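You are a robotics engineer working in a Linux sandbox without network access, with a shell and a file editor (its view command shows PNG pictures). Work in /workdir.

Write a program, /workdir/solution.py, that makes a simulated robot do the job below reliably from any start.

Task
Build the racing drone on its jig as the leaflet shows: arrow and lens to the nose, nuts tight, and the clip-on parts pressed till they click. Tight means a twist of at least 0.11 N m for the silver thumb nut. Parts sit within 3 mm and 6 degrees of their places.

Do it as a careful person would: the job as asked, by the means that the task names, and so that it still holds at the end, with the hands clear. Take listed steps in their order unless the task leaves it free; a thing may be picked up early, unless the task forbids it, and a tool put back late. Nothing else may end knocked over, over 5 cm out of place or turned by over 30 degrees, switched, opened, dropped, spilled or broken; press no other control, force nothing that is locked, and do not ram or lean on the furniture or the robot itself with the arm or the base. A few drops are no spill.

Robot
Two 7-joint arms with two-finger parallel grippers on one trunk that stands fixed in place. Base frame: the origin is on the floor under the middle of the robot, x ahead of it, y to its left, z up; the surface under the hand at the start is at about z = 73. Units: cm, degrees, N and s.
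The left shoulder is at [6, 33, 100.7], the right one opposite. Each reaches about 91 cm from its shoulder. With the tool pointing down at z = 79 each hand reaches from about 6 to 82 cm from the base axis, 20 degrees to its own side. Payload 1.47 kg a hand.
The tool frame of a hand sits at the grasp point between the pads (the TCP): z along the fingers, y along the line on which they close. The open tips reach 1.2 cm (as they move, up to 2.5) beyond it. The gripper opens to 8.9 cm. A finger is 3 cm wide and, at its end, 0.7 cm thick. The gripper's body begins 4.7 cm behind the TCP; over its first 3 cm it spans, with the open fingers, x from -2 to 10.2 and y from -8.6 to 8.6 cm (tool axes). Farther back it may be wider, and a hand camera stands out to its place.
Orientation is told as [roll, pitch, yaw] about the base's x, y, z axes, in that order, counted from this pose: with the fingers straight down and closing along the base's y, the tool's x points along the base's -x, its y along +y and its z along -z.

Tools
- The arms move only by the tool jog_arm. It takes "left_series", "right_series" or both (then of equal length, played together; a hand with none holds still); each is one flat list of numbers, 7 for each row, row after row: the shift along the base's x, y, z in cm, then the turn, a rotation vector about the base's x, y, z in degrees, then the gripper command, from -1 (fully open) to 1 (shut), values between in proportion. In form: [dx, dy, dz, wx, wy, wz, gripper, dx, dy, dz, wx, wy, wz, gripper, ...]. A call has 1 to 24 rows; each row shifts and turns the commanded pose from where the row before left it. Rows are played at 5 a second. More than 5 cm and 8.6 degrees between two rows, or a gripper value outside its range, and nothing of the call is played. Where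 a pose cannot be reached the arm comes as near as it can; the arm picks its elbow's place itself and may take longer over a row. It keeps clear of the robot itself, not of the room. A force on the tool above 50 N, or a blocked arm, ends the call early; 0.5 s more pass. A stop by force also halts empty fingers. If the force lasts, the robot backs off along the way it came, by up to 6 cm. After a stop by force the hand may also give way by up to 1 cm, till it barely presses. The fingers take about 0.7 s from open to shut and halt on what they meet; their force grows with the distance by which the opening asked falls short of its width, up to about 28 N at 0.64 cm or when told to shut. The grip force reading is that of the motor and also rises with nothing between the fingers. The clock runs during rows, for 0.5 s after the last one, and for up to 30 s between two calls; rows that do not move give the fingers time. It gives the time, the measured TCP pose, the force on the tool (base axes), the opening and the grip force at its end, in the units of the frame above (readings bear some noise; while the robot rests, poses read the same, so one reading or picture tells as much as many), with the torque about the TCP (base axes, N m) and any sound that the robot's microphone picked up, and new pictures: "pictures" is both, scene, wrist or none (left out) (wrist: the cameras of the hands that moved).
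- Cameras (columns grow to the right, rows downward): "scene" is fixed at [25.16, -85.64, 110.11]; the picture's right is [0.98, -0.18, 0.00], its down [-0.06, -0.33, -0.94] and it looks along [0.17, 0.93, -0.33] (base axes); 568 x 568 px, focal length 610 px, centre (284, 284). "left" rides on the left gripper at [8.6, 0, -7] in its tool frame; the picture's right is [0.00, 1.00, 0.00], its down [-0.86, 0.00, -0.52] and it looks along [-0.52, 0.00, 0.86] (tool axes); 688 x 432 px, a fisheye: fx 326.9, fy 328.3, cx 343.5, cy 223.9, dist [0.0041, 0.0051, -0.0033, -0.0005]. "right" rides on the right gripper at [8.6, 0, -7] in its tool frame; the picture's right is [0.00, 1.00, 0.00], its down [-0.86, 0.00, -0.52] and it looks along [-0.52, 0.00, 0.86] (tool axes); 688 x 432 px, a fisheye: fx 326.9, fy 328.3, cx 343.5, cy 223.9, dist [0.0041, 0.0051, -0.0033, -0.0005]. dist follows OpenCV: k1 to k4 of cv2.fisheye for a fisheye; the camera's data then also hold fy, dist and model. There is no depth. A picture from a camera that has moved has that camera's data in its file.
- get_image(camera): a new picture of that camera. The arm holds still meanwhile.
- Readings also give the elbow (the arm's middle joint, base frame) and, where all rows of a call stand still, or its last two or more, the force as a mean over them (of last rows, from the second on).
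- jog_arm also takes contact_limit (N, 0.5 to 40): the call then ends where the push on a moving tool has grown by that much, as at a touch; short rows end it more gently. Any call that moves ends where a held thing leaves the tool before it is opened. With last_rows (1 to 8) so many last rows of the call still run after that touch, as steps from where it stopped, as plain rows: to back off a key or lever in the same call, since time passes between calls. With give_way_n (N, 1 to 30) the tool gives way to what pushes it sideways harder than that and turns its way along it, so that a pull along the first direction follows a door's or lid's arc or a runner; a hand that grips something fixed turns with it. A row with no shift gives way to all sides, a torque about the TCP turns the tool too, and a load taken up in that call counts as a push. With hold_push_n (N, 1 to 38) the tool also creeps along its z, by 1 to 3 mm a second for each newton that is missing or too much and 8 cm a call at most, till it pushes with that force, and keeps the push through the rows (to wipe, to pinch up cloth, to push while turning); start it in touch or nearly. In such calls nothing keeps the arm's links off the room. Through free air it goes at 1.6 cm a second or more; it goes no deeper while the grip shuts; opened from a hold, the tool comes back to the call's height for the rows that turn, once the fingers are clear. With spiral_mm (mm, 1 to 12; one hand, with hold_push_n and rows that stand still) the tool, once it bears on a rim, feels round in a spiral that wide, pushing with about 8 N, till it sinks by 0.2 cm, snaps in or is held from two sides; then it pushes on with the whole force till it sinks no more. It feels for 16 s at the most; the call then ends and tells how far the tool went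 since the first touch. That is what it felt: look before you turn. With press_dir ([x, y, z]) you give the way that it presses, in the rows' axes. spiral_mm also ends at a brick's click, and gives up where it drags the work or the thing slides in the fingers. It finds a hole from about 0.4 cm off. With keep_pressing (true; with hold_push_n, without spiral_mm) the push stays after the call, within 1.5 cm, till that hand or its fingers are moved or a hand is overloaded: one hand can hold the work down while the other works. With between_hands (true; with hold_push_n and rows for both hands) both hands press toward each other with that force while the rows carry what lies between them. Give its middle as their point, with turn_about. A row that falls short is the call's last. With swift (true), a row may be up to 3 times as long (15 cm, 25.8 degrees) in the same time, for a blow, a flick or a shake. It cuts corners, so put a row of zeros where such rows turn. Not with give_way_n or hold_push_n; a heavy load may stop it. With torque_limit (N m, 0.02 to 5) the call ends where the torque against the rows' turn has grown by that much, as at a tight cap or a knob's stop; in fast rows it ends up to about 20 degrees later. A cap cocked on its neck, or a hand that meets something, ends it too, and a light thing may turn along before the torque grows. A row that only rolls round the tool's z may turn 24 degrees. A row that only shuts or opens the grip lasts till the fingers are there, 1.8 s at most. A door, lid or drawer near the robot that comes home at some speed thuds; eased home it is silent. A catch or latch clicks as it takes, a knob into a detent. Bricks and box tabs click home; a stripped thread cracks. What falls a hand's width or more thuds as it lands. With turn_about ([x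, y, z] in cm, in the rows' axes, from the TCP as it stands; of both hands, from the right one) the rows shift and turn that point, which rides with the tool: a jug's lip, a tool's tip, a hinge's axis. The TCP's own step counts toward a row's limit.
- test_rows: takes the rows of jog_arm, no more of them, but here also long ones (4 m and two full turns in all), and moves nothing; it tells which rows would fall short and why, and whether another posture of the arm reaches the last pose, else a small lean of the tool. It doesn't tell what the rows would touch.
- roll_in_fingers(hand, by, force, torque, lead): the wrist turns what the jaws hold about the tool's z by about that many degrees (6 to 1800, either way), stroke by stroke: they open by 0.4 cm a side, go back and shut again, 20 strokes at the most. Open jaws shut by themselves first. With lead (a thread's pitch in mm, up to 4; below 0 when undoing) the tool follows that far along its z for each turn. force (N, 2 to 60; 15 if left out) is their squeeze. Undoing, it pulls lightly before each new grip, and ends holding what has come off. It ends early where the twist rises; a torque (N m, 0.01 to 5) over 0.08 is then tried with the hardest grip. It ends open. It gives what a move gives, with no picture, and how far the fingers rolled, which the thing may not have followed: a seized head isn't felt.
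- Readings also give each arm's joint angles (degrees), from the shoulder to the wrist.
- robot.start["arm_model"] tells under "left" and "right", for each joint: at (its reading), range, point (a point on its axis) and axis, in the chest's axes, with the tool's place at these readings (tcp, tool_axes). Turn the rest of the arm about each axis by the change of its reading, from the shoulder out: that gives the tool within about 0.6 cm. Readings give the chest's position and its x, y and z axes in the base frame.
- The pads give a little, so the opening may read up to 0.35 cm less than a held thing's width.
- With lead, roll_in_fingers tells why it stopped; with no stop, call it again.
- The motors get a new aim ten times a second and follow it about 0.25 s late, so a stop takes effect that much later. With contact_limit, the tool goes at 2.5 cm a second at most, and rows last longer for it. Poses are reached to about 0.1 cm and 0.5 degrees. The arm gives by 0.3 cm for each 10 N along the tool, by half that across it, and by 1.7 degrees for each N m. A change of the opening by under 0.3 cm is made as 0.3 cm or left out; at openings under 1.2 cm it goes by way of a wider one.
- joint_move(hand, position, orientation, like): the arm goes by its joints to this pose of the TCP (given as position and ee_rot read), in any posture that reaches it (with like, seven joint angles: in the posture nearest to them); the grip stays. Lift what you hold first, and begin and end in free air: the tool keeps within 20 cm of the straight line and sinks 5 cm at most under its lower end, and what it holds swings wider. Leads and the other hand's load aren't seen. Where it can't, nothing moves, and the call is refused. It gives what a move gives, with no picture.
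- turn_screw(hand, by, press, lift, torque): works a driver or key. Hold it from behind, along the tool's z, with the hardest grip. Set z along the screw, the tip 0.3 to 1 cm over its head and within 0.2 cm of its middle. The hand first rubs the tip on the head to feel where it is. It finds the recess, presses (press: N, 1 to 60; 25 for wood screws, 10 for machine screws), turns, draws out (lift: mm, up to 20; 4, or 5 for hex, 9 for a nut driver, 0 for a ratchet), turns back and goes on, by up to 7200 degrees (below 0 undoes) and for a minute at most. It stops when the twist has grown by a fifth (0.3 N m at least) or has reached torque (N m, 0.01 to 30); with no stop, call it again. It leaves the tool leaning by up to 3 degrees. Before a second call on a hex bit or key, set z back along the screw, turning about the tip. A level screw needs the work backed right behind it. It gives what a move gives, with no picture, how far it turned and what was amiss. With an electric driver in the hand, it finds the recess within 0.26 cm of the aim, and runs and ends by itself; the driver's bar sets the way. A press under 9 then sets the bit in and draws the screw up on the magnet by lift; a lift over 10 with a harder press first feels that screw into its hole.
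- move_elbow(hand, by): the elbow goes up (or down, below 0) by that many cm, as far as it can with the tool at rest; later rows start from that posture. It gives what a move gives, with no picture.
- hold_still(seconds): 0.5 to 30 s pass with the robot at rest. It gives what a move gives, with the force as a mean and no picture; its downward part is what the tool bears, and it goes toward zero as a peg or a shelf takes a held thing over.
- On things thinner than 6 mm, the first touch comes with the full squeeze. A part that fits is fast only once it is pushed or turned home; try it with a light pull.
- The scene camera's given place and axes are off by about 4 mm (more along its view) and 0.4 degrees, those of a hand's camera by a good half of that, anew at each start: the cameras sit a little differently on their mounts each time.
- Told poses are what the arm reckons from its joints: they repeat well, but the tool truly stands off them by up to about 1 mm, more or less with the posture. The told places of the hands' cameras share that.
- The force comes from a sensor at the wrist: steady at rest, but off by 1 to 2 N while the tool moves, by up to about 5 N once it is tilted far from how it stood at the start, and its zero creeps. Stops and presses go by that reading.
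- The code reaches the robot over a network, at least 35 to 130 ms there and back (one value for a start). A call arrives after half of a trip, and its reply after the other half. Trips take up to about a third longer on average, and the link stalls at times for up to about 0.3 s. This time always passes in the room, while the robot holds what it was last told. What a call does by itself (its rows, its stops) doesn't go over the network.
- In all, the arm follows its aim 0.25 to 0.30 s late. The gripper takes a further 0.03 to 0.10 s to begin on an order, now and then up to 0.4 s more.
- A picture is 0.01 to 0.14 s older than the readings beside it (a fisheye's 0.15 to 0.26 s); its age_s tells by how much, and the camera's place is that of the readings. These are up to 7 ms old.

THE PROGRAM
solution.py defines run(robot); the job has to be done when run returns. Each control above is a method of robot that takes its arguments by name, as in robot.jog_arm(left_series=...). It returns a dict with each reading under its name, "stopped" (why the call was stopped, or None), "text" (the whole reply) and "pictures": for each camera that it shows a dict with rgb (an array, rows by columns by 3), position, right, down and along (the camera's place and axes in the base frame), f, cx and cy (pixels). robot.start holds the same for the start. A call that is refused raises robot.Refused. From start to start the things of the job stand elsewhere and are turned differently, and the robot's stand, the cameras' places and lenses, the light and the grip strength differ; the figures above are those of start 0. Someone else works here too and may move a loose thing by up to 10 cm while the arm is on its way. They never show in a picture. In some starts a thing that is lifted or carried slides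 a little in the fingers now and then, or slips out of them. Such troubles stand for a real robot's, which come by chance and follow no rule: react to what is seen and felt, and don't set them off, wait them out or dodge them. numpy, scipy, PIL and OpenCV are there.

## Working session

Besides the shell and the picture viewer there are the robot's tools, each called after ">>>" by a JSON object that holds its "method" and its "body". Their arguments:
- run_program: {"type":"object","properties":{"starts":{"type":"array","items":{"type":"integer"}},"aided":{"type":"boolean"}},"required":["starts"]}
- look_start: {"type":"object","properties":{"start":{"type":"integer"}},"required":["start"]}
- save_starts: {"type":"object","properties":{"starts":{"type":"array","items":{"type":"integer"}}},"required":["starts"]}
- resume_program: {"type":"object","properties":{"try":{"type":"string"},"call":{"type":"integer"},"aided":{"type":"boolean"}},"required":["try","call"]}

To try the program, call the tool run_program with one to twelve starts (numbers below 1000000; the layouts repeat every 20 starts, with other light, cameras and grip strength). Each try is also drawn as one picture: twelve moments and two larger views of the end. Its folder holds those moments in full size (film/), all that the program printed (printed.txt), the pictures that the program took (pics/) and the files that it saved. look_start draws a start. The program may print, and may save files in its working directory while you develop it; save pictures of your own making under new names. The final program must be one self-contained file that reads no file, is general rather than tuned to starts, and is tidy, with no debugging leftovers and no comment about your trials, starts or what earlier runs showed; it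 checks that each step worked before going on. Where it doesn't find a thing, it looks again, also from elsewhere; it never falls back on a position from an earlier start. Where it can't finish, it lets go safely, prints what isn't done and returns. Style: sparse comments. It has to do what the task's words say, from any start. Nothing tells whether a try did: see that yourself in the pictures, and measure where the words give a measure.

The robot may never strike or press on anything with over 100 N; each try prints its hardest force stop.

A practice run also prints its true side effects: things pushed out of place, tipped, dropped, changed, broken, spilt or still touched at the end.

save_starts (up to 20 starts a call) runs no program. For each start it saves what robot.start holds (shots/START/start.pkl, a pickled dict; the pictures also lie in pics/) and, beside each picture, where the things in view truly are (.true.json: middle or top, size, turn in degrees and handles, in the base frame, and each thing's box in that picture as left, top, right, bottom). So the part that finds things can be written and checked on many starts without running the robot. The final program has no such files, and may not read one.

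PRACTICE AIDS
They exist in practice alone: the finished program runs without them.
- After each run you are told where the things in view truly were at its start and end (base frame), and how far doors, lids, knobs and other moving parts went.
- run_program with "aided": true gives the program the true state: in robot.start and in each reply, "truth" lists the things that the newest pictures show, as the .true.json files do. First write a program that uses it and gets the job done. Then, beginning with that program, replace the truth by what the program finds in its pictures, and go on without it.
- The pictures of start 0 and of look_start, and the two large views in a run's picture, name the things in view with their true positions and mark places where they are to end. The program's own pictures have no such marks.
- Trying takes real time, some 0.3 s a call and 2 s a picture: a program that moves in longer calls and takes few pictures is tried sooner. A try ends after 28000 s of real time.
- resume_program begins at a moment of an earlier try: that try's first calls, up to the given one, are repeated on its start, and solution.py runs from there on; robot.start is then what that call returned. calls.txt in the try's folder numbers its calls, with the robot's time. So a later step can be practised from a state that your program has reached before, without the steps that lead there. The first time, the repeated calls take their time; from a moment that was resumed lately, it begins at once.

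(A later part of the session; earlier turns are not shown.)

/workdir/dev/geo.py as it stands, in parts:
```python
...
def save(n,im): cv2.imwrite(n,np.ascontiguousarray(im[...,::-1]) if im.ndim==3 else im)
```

```bash
cd /workdir; cat > dev/lib0.py <<'E'
import numpy as np, cv2, pickle, os, time
from scipy.spatial.transform import Rotation as Rot
R0=np.diag([-1.,1.,-1.])
CAM=np.array([8.6,0,-7.])
class B:
    def __init__(s,robot):
        s.r=robot; s.last=robot.start; s.g={'left':-1.,'right':-1.}; s.pics=[]
        for h in s.g: s.g[h]=max(-1,min(1,1-2*robot.start[h+'_finger_gap']/8.88))
    def call(s,name,**k):
        r=getattr(s.r,name)(**k)
        if 'left_position' in r: s.last=r
        if r.get('stopped'): print('  stopped:',r['stopped'])
        return r
    def pos(s,h): return np.array(s.last[h+'_position'],float)
    def rot(s,h): return Rot.from_euler('xyz',s.last[h+'_ee_rot'],degrees=True).as_matrix()@R0
    def rows(s,h,p,R=None,g=None,step=4.5,ang=8.):
        d=np.asarray(p,float)-s.pos(h)
        w=np.zeros(3) if R is None else Rot.from_matrix(R@s.rot(h).T).as_rotvec(degrees=True)
        n=int(max(1,np.ceil(np.linalg.norm(d)/step),np.ceil(np.linalg.norm(w)/ang)))
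        if g is not None: s.g[h]=g
        return [list(d/n)+list(w/n)+[s.g[h]]]*n
    def jog(s,h,rows,**k):
        for i in range(0,len(rows),24):
            r=s.call('jog_arm',**{h+'_series':[float(x) for row in rows[i:i+24] for x in row]},**k)
            if r['stopped']: break
        return r
    def go(s,h,p,R=None,g=None,step=4.5,ang=8.,**k):
        return s.jog(h,s.rows(h,p,R,g,step,ang),**k)
    def snap(s,h,tag=''):
        r=s.r.get_image(camera=h); p=r['pictures'][h]; p['tag']=tag; p['hand']=h
        if h!='scene': p['tcp']=s.pos(h); p['R']=s.rot(h)
        s.pics.append(p); return p
def tool(yaw=0,pitch=0,roll=0):
    return Rot.from_euler('xyz',[roll,pitch,yaw],degrees=True).as_matrix()@R0
E
cat dev/lib0.py > solution.py; cat >> solution.py <<'E'
def run(robot):
    print(os.getcwd(), os.listdir('.'), os.path.exists('/workdir/dev'))
    b=B(robot)
    b.go('right',[40,-35,106])
    R=tool(4,-29)
    n=np.array([-0.866,-0.06,0.5]); up=np.array([0.5,0.035,0.866]); ey=np.array([-0.07,1,0])
    o=np.array([70.6,7,73.3])
    for j,v in enumerate((23,15,8)):
        for i,u in enumerate((15,5,-5,-15) if j%2==0 else (-15,-5,5,15)):
            c=o+up*v+ey*u+n*17
            r=b.go('left',c-R@CAM,R)
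            print(c-R@CAM, r['left_position'], r['left_ee_rot'])
            b.call('hold_still',seconds=0.5)
            b.snap('left')
    print(r['text'])
    b.snap('scene')
    pickle.dump(b.pics,open('pics.pkl','wb'))
E
```

```text
(no output)
```

>>> {"method": "run_program", "body": {"starts": [0]}}

```text
start 0: the program ran to its end; ended at 37 s after 38 calls; force stops 0; side effects: none; picture: runs/003_start0/film.png
truly, at the start (base frame, cm): red motor arm middle [34.0, 32.0, 74.5], turned -77.0 degrees; blue motor arm middle [38.4, -20.7, 74.5], turned 179.0 degrees; red motor arm middle [75.0, 40.7, 74.5], turned -65.0 degrees; blue motor arm middle [40.9, 0.9, 74.5], turned -178.0 degrees; gold clamp plate middle [57.9, 29.1, 74.3], turned -107.0 degrees; green speed board middle [66.2, 39.9, 73.4], turned 169.0 degrees; purple flight board middle [47.5, 30.3, 73.4], turned -33.0 degrees; drone top deck middle [44.7, -13.0, 74.7], turned -179.0 degrees; orange camera pod middle [32.7, 14.6, 74.3], turned 37.0 degrees; green antenna mount middle [32.0, 20.6, 73.9], turned -174.0 degrees; silver thumb nut middle [33.7, 9.7, 73.6], turned -15.0 degrees; silver thumb nut middle [51.8, -0.3, 73.6], turned 22.0 degrees; silver thumb nut middle [52.5, -12.0, 73.6], turned 124.0 degrees; silver thumb nut middle [64.9, -5.7, 73.6], turned 76.0 degrees; yellow clip-in battery middle [63.0, 14.2, 74.6], turned -165.0 degrees; red quick-release propeller middle [44.3, 45.9, 73.8], turned -14.0 degrees
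truly, at the end (base frame, cm): red motor arm middle [34.0, 32.0, 74.5], turned -77.0 degrees; blue motor arm middle [38.4, -20.7, 74.5], turned 179.0 degrees; red motor arm middle [75.0, 40.7, 74.5], turned -65.0 degrees; blue motor arm middle [40.9, 0.9, 74.5], turned -178.0 degrees; gold clamp plate middle [57.9, 29.1, 74.3], turned -107.0 degrees; green speed board middle [66.2, 39.9, 73.4], turned 169.0 degrees; purple flight board middle [47.5, 30.3, 73.4], turned -33.0 degrees; drone top deck middle [44.7, -13.0, 74.7], turned -179.0 degrees; orange camera pod middle [32.7, 14.6, 74.3], turned 37.0 degrees; green antenna mount middle [32.0, 20.6, 73.9], turned -174.0 degrees; silver thumb nut middle [33.7, 9.7, 73.6], turned -15.0 degrees; silver thumb nut middle [51.8, -0.3, 73.6], turned 22.0 degrees; silver thumb nut middle [52.5, -12.0, 73.6], turned 124.0 degrees; silver thumb nut middle [64.9, -5.7, 73.6], turned 76.0 degrees; yellow clip-in battery middle [63.0, 14.2, 74.6], turned -165.0 degrees; red quick-release propeller middle [44.3, 45.9, 73.8], turned -14.0 degrees
/workdir/runs/003_start0 ['.link', 'solution.py', 'printed.txt', 'pics'] True
[77.21680747 22.54641959 99.76502478] [77.14, 22.49, 99.97] [0.2, -28.9, 3.8]
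[77.91680747 12.54641959 99.76502478] [78.0, 12.69, 99.82] [0.0, -29.0, 3.9]
[78.61680747  2.54641959 99.76502478] [78.33, 5.51, 99.81] [0.0, -28.8, 3.9]
[79.31680747 -7.45358041 99.76502478] [78.24, 5.46, 99.7] [0.0, -29.4, 4.1]
[75.31680747 -7.73358041 92.83702478] [78.22, 5.28, 99.61] [0.0, -29.4, 4.1]
[74.61680747  2.26641959 92.83702478] [74.57, 2.34, 92.83] [0.1, -29.1, 4.3]
[73.91680747 12.26641959 92.83702478] [73.99, 12.32, 92.87] [-0.4, -28.9, 4.2]
[73.21680747 22.26641959 92.83702478] [73.24, 22.13, 92.86] [0.3, -29.1, 3.4]
[69.71680747 22.02141959 86.77502478] [69.67, 22.07, 86.71] [-0.1, -28.7, 4.1]
[70.41680747 12.02141959 86.77502478] [70.38, 12.16, 86.77] [0.1, -29.2, 4.3]
[71.11680747  2.02141959 86.77502478] [71.08, 1.95, 86.76] [0.1, -29.1, 3.9]
[71.81680747 -7.97858041 86.77502478] [71.62, -3.63, 86.81] [0.0, -28.9, 3.9]
clock: 35.0
left_position: [71.62, -3.63, 86.81]
left_ee_rot: [0.0, -28.9, 3.9]
left_force: [-0.6, -0.5, 0.1]
left_moment: [0.07, -0.07, 0.06]
left_finger_gap: 8.88
left_gripper_force: 0.0
left_joint angles: [175.5, -80.6, -92.5, 69.0, -107.4, 80.6, -109.7]
left_elbow: [35.29, 30.1, 105.19]
left hand out of reach, approached as far as the arm can: row 2 (row 2: joint 1 at its end (1 is at the shoulder); short by 1.0 cm and 0.0 degrees)
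right_position: [40.0, -35.09, 106.03]
right_ee_rot: [0.0, -0.1, 0.0]
right_force: [0.0, -0.1, 0.2]
right_moment: [0.04, -0.01, 0.0]
right_finger_gap: 8.88
right_gripper_force: 0.1
right_joint angles: [66.2, -47.4, -46.5, 124.9, -32.4, 91.6, -150.4]
right_elbow: [1.68, -52.0, 123.2]
left joints allow a turn about the tool's z of: [60.0, -280.0]
chest position: [-0.01, 0.0, 100.71]
chest axes: [[1.0, -0.0001, 0.0], [0.0001, 1.0, 0.0], [0.0, 0.0, 1.0]]
```

```bash
cd /workdir; ls runs/003_start0 runs/003_start0/pics; cat runs/003_start0/calls.txt | head -10; python3 - <<'E'
import sys; sys.path.insert(0,'dev')
from geo import *
P=pickle.load(open('runs/003_start0/pics.pkl','rb'))
ims=[p['rgb'][::-1,::-1] for p in P[:12]]
save('view/a.png',np.vstack([np.hstack([ims[i] for i in r]) for r in ([0,1,2],[7,6,5],[8,9,10])]))
E
```

```text
runs/003_start0:
calls.txt
film
film.png
pics
pics.pkl
printed.txt
solution.py

runs/003_start0/pics:
000_left.json
000_left.png
000_right.json
000_right.png
000_scene.json
000_scene.png
005_left.json
005_left.png
008_left.json
008_left.png
012_left.json
012_left.png
015_left.json
015_left.png
019_left.json
019_left.png
022_left.json
022_left.png
026_left.json
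026_left.png
029_left.json
029_left.png
033_left.json
033_left.png
036_left.json
036_left.png
040_left.json
040_left.png
043_left.json
043_left.png
044_scene.json
044_scene.png
1 1.6 s jog_arm
2 3.9 s jog_arm
3 5.0 s hold_still
4 5.2 s get_image
5 7.2 s jog_arm
6 8.4 s hold_still
7 8.5 s get_image
8 10.0 s jog_arm
9 11.2 s hold_still
10 11.3 s get_image
```

View /workdir/view/a.png

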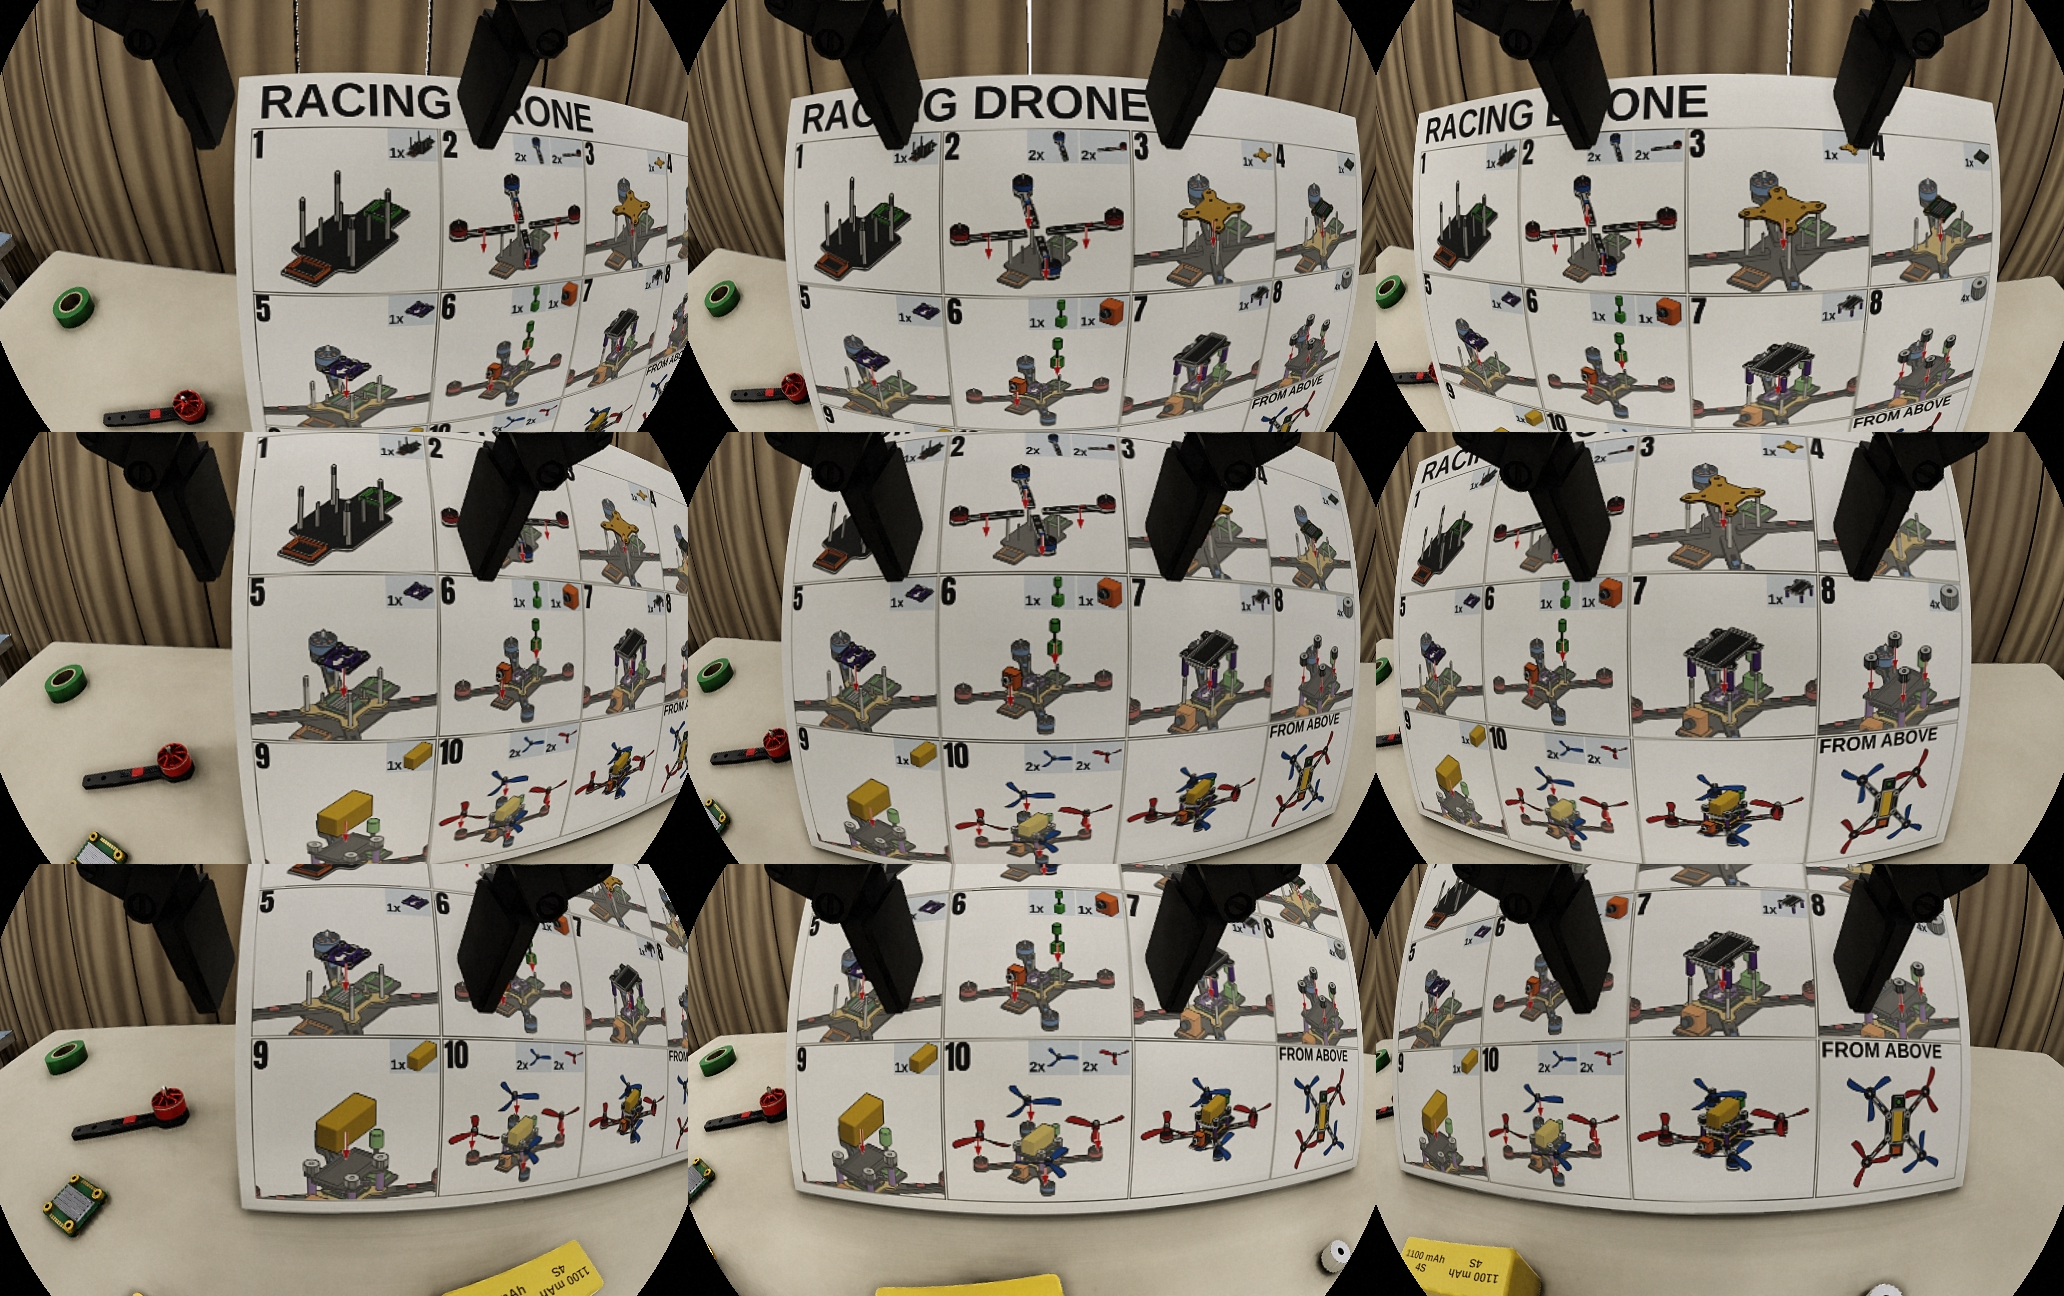

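```bash
cd /workdir; python3 - <<'E'
import sys; sys.path.insert(0,'dev')
from geo import *
P=pickle.load(open('runs/003_start0/pics.pkl','rb'))
ims=[p['rgb'][::-1,::-1] for p in P[:12]]
def c(i,x,y,w=200,h=170): return cv2.resize(np.ascontiguousarray(ims[i][y:y+h,x:x+w]),None,fx=3,fy=3,interpolation=cv2.INTER_LANCZOS4)
T=[c(0,245,125),c(1,250,125),c(2,305,125),c(3,440,125),c(7,245,140),c(6,250,140),c(5,250,140),c(4,440,140),c(8,245,170),c(9,250,170),c(10,250,170),c(11,320,170)]
save('view/a.png',np.vstack([np.hstack(T[i:i+3]) for i in (0,3)]))
save('view/b.png',np.vstack([np.hstack(T[i:i+3]) for i in (6,9)]))
E
```

```text
(no output)
```

View /workdir/view/a.png

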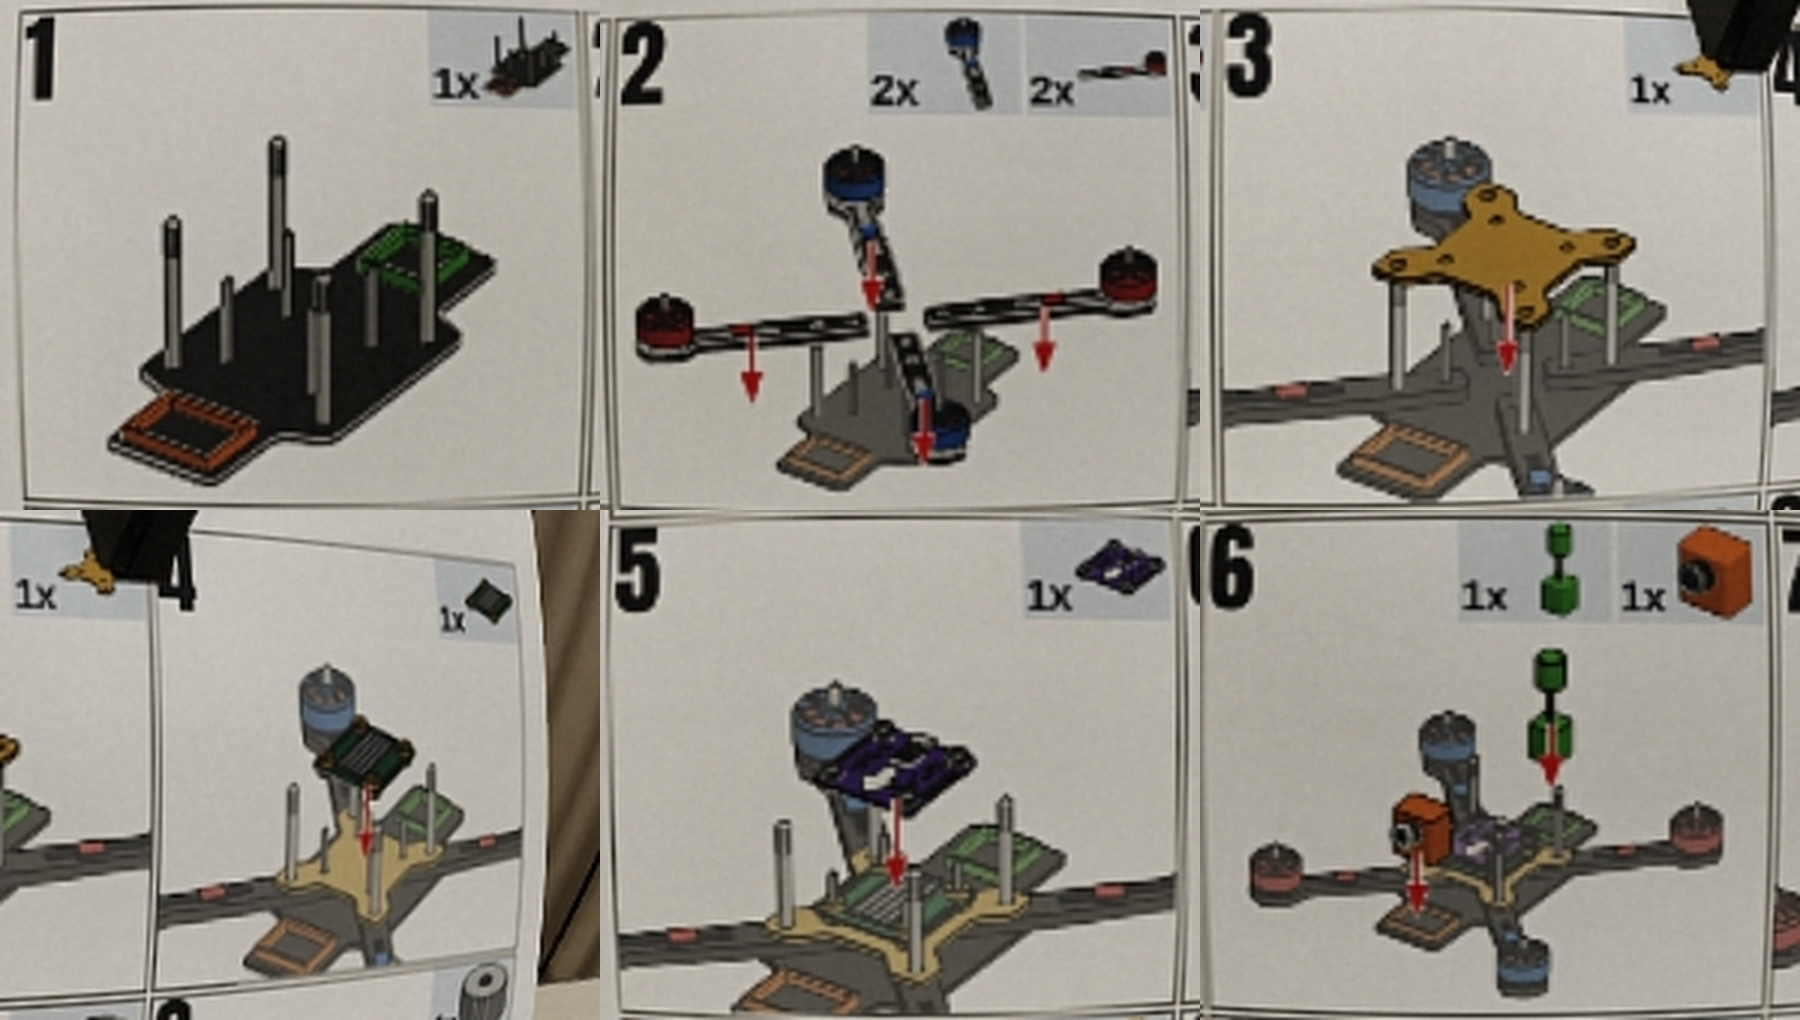

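View /workdir/view/b.png

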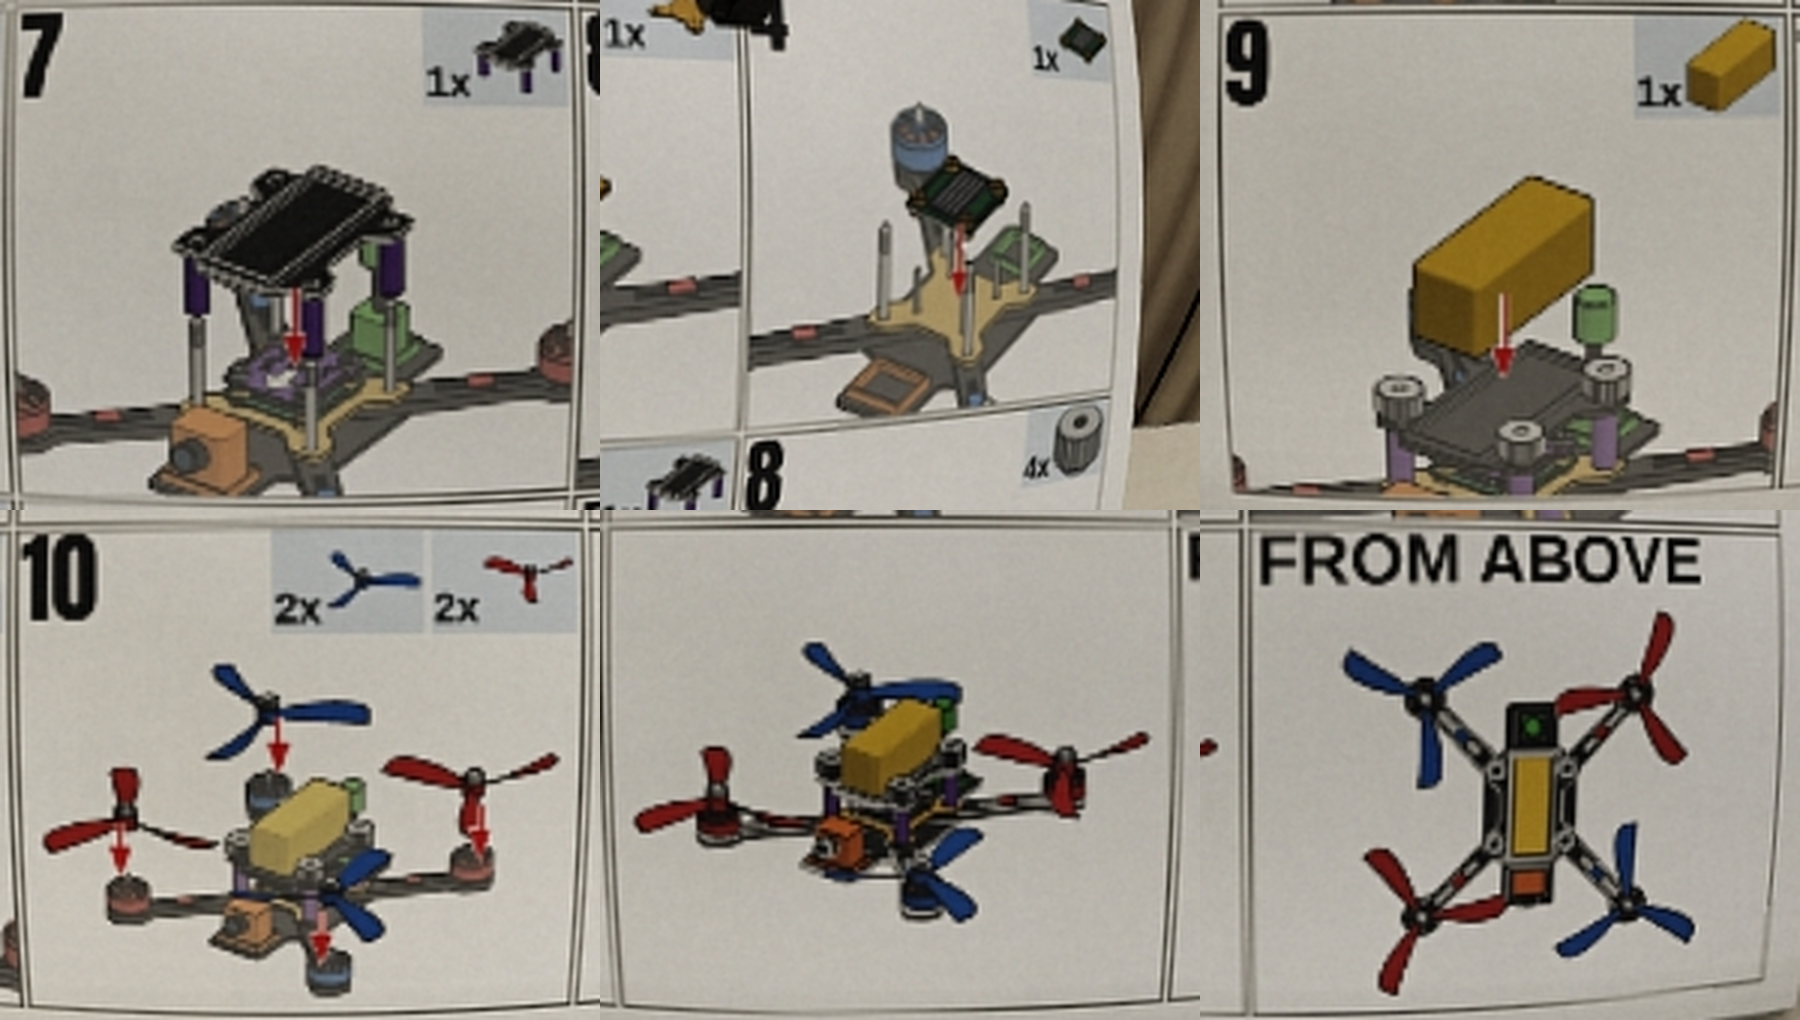

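```bash
cd /workdir; cat >> dev/lib0.py <<'E'
ALONG=np.array([-0.5173,0,0.8558])
def look(b,h,T,az,el,d,tag=''):
    R=tool(az,el-58.85)
    c=np.asarray(T,float)-d*(R@ALONG)
    p=c-R@CAM
    r=b.go(h,p,R)
    b.call('hold_still',seconds=0.5)
    e=np.linalg.norm(b.pos(h)-p)
    if e>0.5: print('short',tag,az,el,e)
    return b.snap(h,tag)
def up(b,h,z=95):
    p=b.pos(h); p[2]=max(z,p[2]); b.go(h,p)
E
cat dev/lib0.py > solution.py; cat >> solution.py <<'E'
def run(robot):
    b=B(robot)
    b.go('right',[40,-35,106])
    J=[48,15,76]
    for az,el,d in ((0,90,20),(0,59,19),(0,35,19),(-45,40,19),(-90,40,19),(-90,59,19),(-90,20,20),(-135,40,19),(0,59,22),(45,40,19),(80,40,19)):
        look(b,'left',J,az,el,d,'jig')
    up(b,'left')
    for n,T,a in (('arm',[34,32,74],0),('flight',[47.5,30.3,73.5],0),('gold',[57.9,29.1,74],0),('speed',[66.2,39.9,73.5],0),('prop',[44.3,45.9,74],0),('ant',[32,20.6,74],0),('pod',[32.7,14.6,74.3],0),('batt',[63,14.2,75],0)):
        for az,el,d in ((0,90,15),(0,59,14),(-60,25,16)):
            look(b,'left',T,az,el,d,n)
        up(b,'left',90)
    b.go('left',[40,40,100],tool())
    for n,T,a in (('deck',[44.7,-13,75],0),('nut',[52.5,-12,74],0),('barm',[38.4,-20.7,74.5],0)):
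        for az,el,d in ((0,90,15),(0,59,14),(60,25,16),(90,20,16)):
            look(b,'right',T,az,el,d,n)
        up(b,'right',90)
    pickle.dump(b.pics,open('pics.pkl','wb'))
E
```

```text
(no output)
```

>>> {"method": "run_program", "body": {"starts": [0]}}

```text
start 0: the program ran to its end; ended at 168 s after 155 calls; force stops 0; side effects: none; picture: runs/004_start0/film.png
truly, at the start (base frame, cm): red motor arm middle [34.0, 32.0, 74.5], turned -77.0 degrees; blue motor arm middle [38.4, -20.7, 74.5], turned 179.0 degrees; red motor arm middle [75.0, 40.7, 74.5], turned -65.0 degrees; blue motor arm middle [40.9, 0.9, 74.5], turned -178.0 degrees; gold clamp plate middle [57.9, 29.1, 74.3], turned -107.0 degrees; green speed board middle [66.2, 39.9, 73.4], turned 169.0 degrees; purple flight board middle [47.5, 30.3, 73.4], turned -33.0 degrees; drone top deck middle [44.7, -13.0, 74.7], turned -179.0 degrees; orange camera pod middle [32.7, 14.6, 74.3], turned 37.0 degrees; green antenna mount middle [32.0, 20.6, 73.9], turned -174.0 degrees; silver thumb nut middle [33.7, 9.7, 73.6], turned -15.0 degrees; silver thumb nut middle [51.8, -0.3, 73.6], turned 22.0 degrees; silver thumb nut middle [52.5, -12.0, 73.6], turned 124.0 degrees; silver thumb nut middle [64.9, -5.7, 73.6], turned 76.0 degrees; yellow clip-in battery middle [63.0, 14.2, 74.6], turned -165.0 degrees; red quick-release propeller middle [44.3, 45.9, 73.8], turned -14.0 degrees
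truly, at the end (base frame, cm): red motor arm middle [34.0, 32.0, 74.5], turned -77.0 degrees; blue motor arm middle [38.4, -20.7, 74.5], turned 179.0 degrees; red motor arm middle [75.0, 40.7, 74.5], turned -65.0 degrees; blue motor arm middle [40.9, 0.9, 74.5], turned -178.0 degrees; gold clamp plate middle [57.9, 29.1, 74.3], turned -107.0 degrees; green speed board middle [69.8, 49.1, 73.4], turned 166.0 degrees; drone top deck middle [44.7, -13.0, 74.7], turned -179.0 degrees; orange camera pod middle [32.7, 14.6, 74.3], turned 37.0 degrees; green antenna mount middle [32.0, 20.6, 73.9], turned -174.0 degrees; silver thumb nut middle [33.7, 9.7, 73.6], turned -15.0 degrees; silver thumb nut middle [51.8, -0.3, 73.6], turned 22.0 degrees; silver thumb nut middle [52.5, -12.0, 73.6], turned 124.0 degrees; silver thumb nut middle [64.9, -5.7, 73.6], turned 76.0 degrees; yellow clip-in battery middle [63.0, 14.2, 74.6], turned -165.0 degrees; blue quick-release propeller middle [41.0, -34.3, 73.8], turned 10.0 degrees; red quick-release propeller middle [59.1, 61.4, 73.8], turned -163.0 degrees
short jig -90 40 1.9734590597904063
short jig -90 59 3.0036864883329444
short jig -90 20 4.944250120617182
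short jig -135 40 4.800120869682352
short arm -60 25 2.0736644019979593
short flight -60 25 1.4469893866078667
short gold -60 25 1.5457593575807256
short speed 0 90 3.5433698960767246
short speed -60 25 2.539952818946041
short prop -60 25 2.801436192937297
short ant -60 25 0.8099641196255479
short batt 0 90 11.975287676151469
short batt 0 59 8.685970357038569
short deck 90 20 1.8594338366444376
short nut 90 20 2.022929090784775
short barm 60 25 0.6487489674482181
short barm 90 20 1.7981631502026445
```

```bash
cd /workdir; python3 - <<'E'
import sys; sys.path.insert(0,'dev')
from geo import *
P=pickle.load(open('runs/004_start0/pics.pkl','rb'))
print([(i,p['tag']) for i,p in enumerate(P)])
def c(i,x=194,y=104,w=300,h=240,s=2):
    im=cv2.resize(np.ascontiguousarray(P[i]['rgb'][y:y+h,x:x+w]),None,fx=s,fy=s,interpolation=cv2.INTER_LANCZOS4)[::-1,::-1].copy()
    cv2.putText(im,str(i),(5,25),0,.8,(255,255,0),2); return im
save('view/a.png',np.vstack([np.hstack([c(i) for i in r]) for r in ((0,1,2),(3,4,5),(6,9,10))]))
E
```

```text
[(0, 'jig'), (1, 'jig'), (2, 'jig'), (3, 'jig'), (4, 'jig'), (5, 'jig'), (6, 'jig'), (7, 'jig'), (8, 'jig'), (9, 'jig'), (10, 'jig'), (11, 'arm'), (12, 'arm'), (13, 'arm'), (14, 'flight'), (15, 'flight'), (16, 'flight'), (17, 'gold'), (18, 'gold'), (19, 'gold'), (20, 'speed'), (21, 'speed'), (22, 'speed'), (23, 'prop'), (24, 'prop'), (25, 'prop'), (26, 'ant'), (27, 'ant'), (28, 'ant'), (29, 'pod'), (30, 'pod'), (31, 'pod'), (32, 'batt'), (33, 'batt'), (34, 'batt'), (35, 'deck'), (36, 'deck'), (37, 'deck'), (38, 'deck'), (39, 'nut'), (40, 'nut'), (41, 'nut'), (42, 'nut'), (43, 'barm'), (44, 'barm'), (45, 'barm'), (46, 'barm')]
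```

View /workdir/view/a.png

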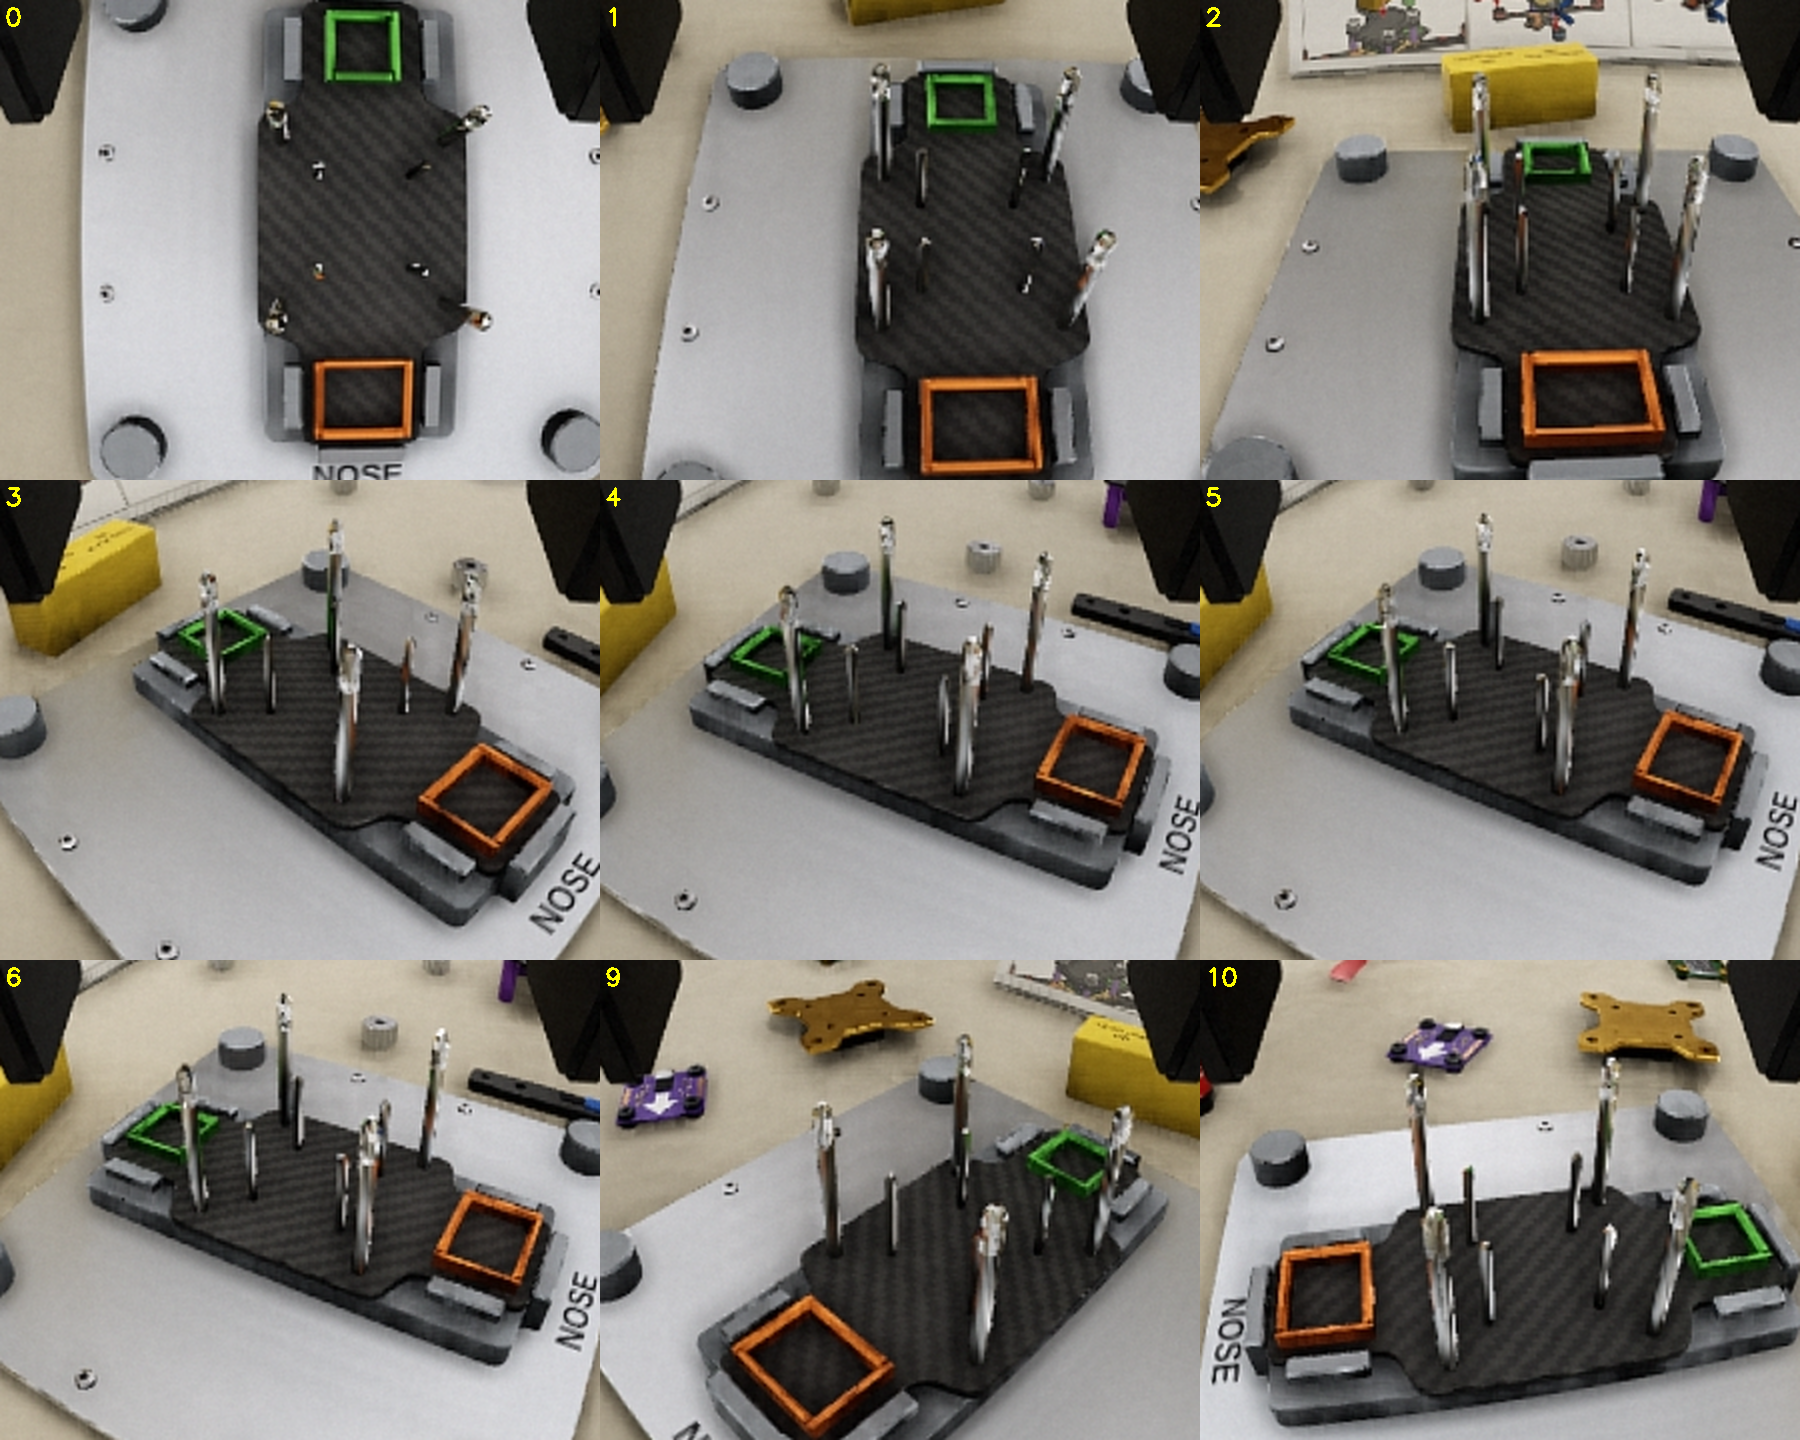

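```bash
cd /workdir; python3 - <<'E'
import sys; sys.path.insert(0,'dev')
from geo import *
P=pickle.load(open('runs/004_start0/pics.pkl','rb'))
def c(i,x=194,y=124,w=300,h=200,s=2):
    im=cv2.resize(np.ascontiguousarray(P[i]['rgb'][y:y+h,x:x+w]),None,fx=s,fy=s,interpolation=cv2.INTER_LANCZOS4)[::-1,::-1].copy()
    cv2.putText(im,str(i),(5,25),0,.8,(255,255,0),2); return im
save('view/a.png',np.vstack([np.hstack([c(i) for i in r]) for r in ((11,12,13),(17,18,19),(23,24,25),(35,36,38))]))
k=dict(x=264,y=164,w=160,h=120,s=3)
save('view/b.png',np.vstack([np.hstack([c(i,**k) for i in r]) for r in ((14,15,16,20),(26,27,28,21),(29,30,31,22),(39,40,41,34))]))
E
```

```text
(no output)
```

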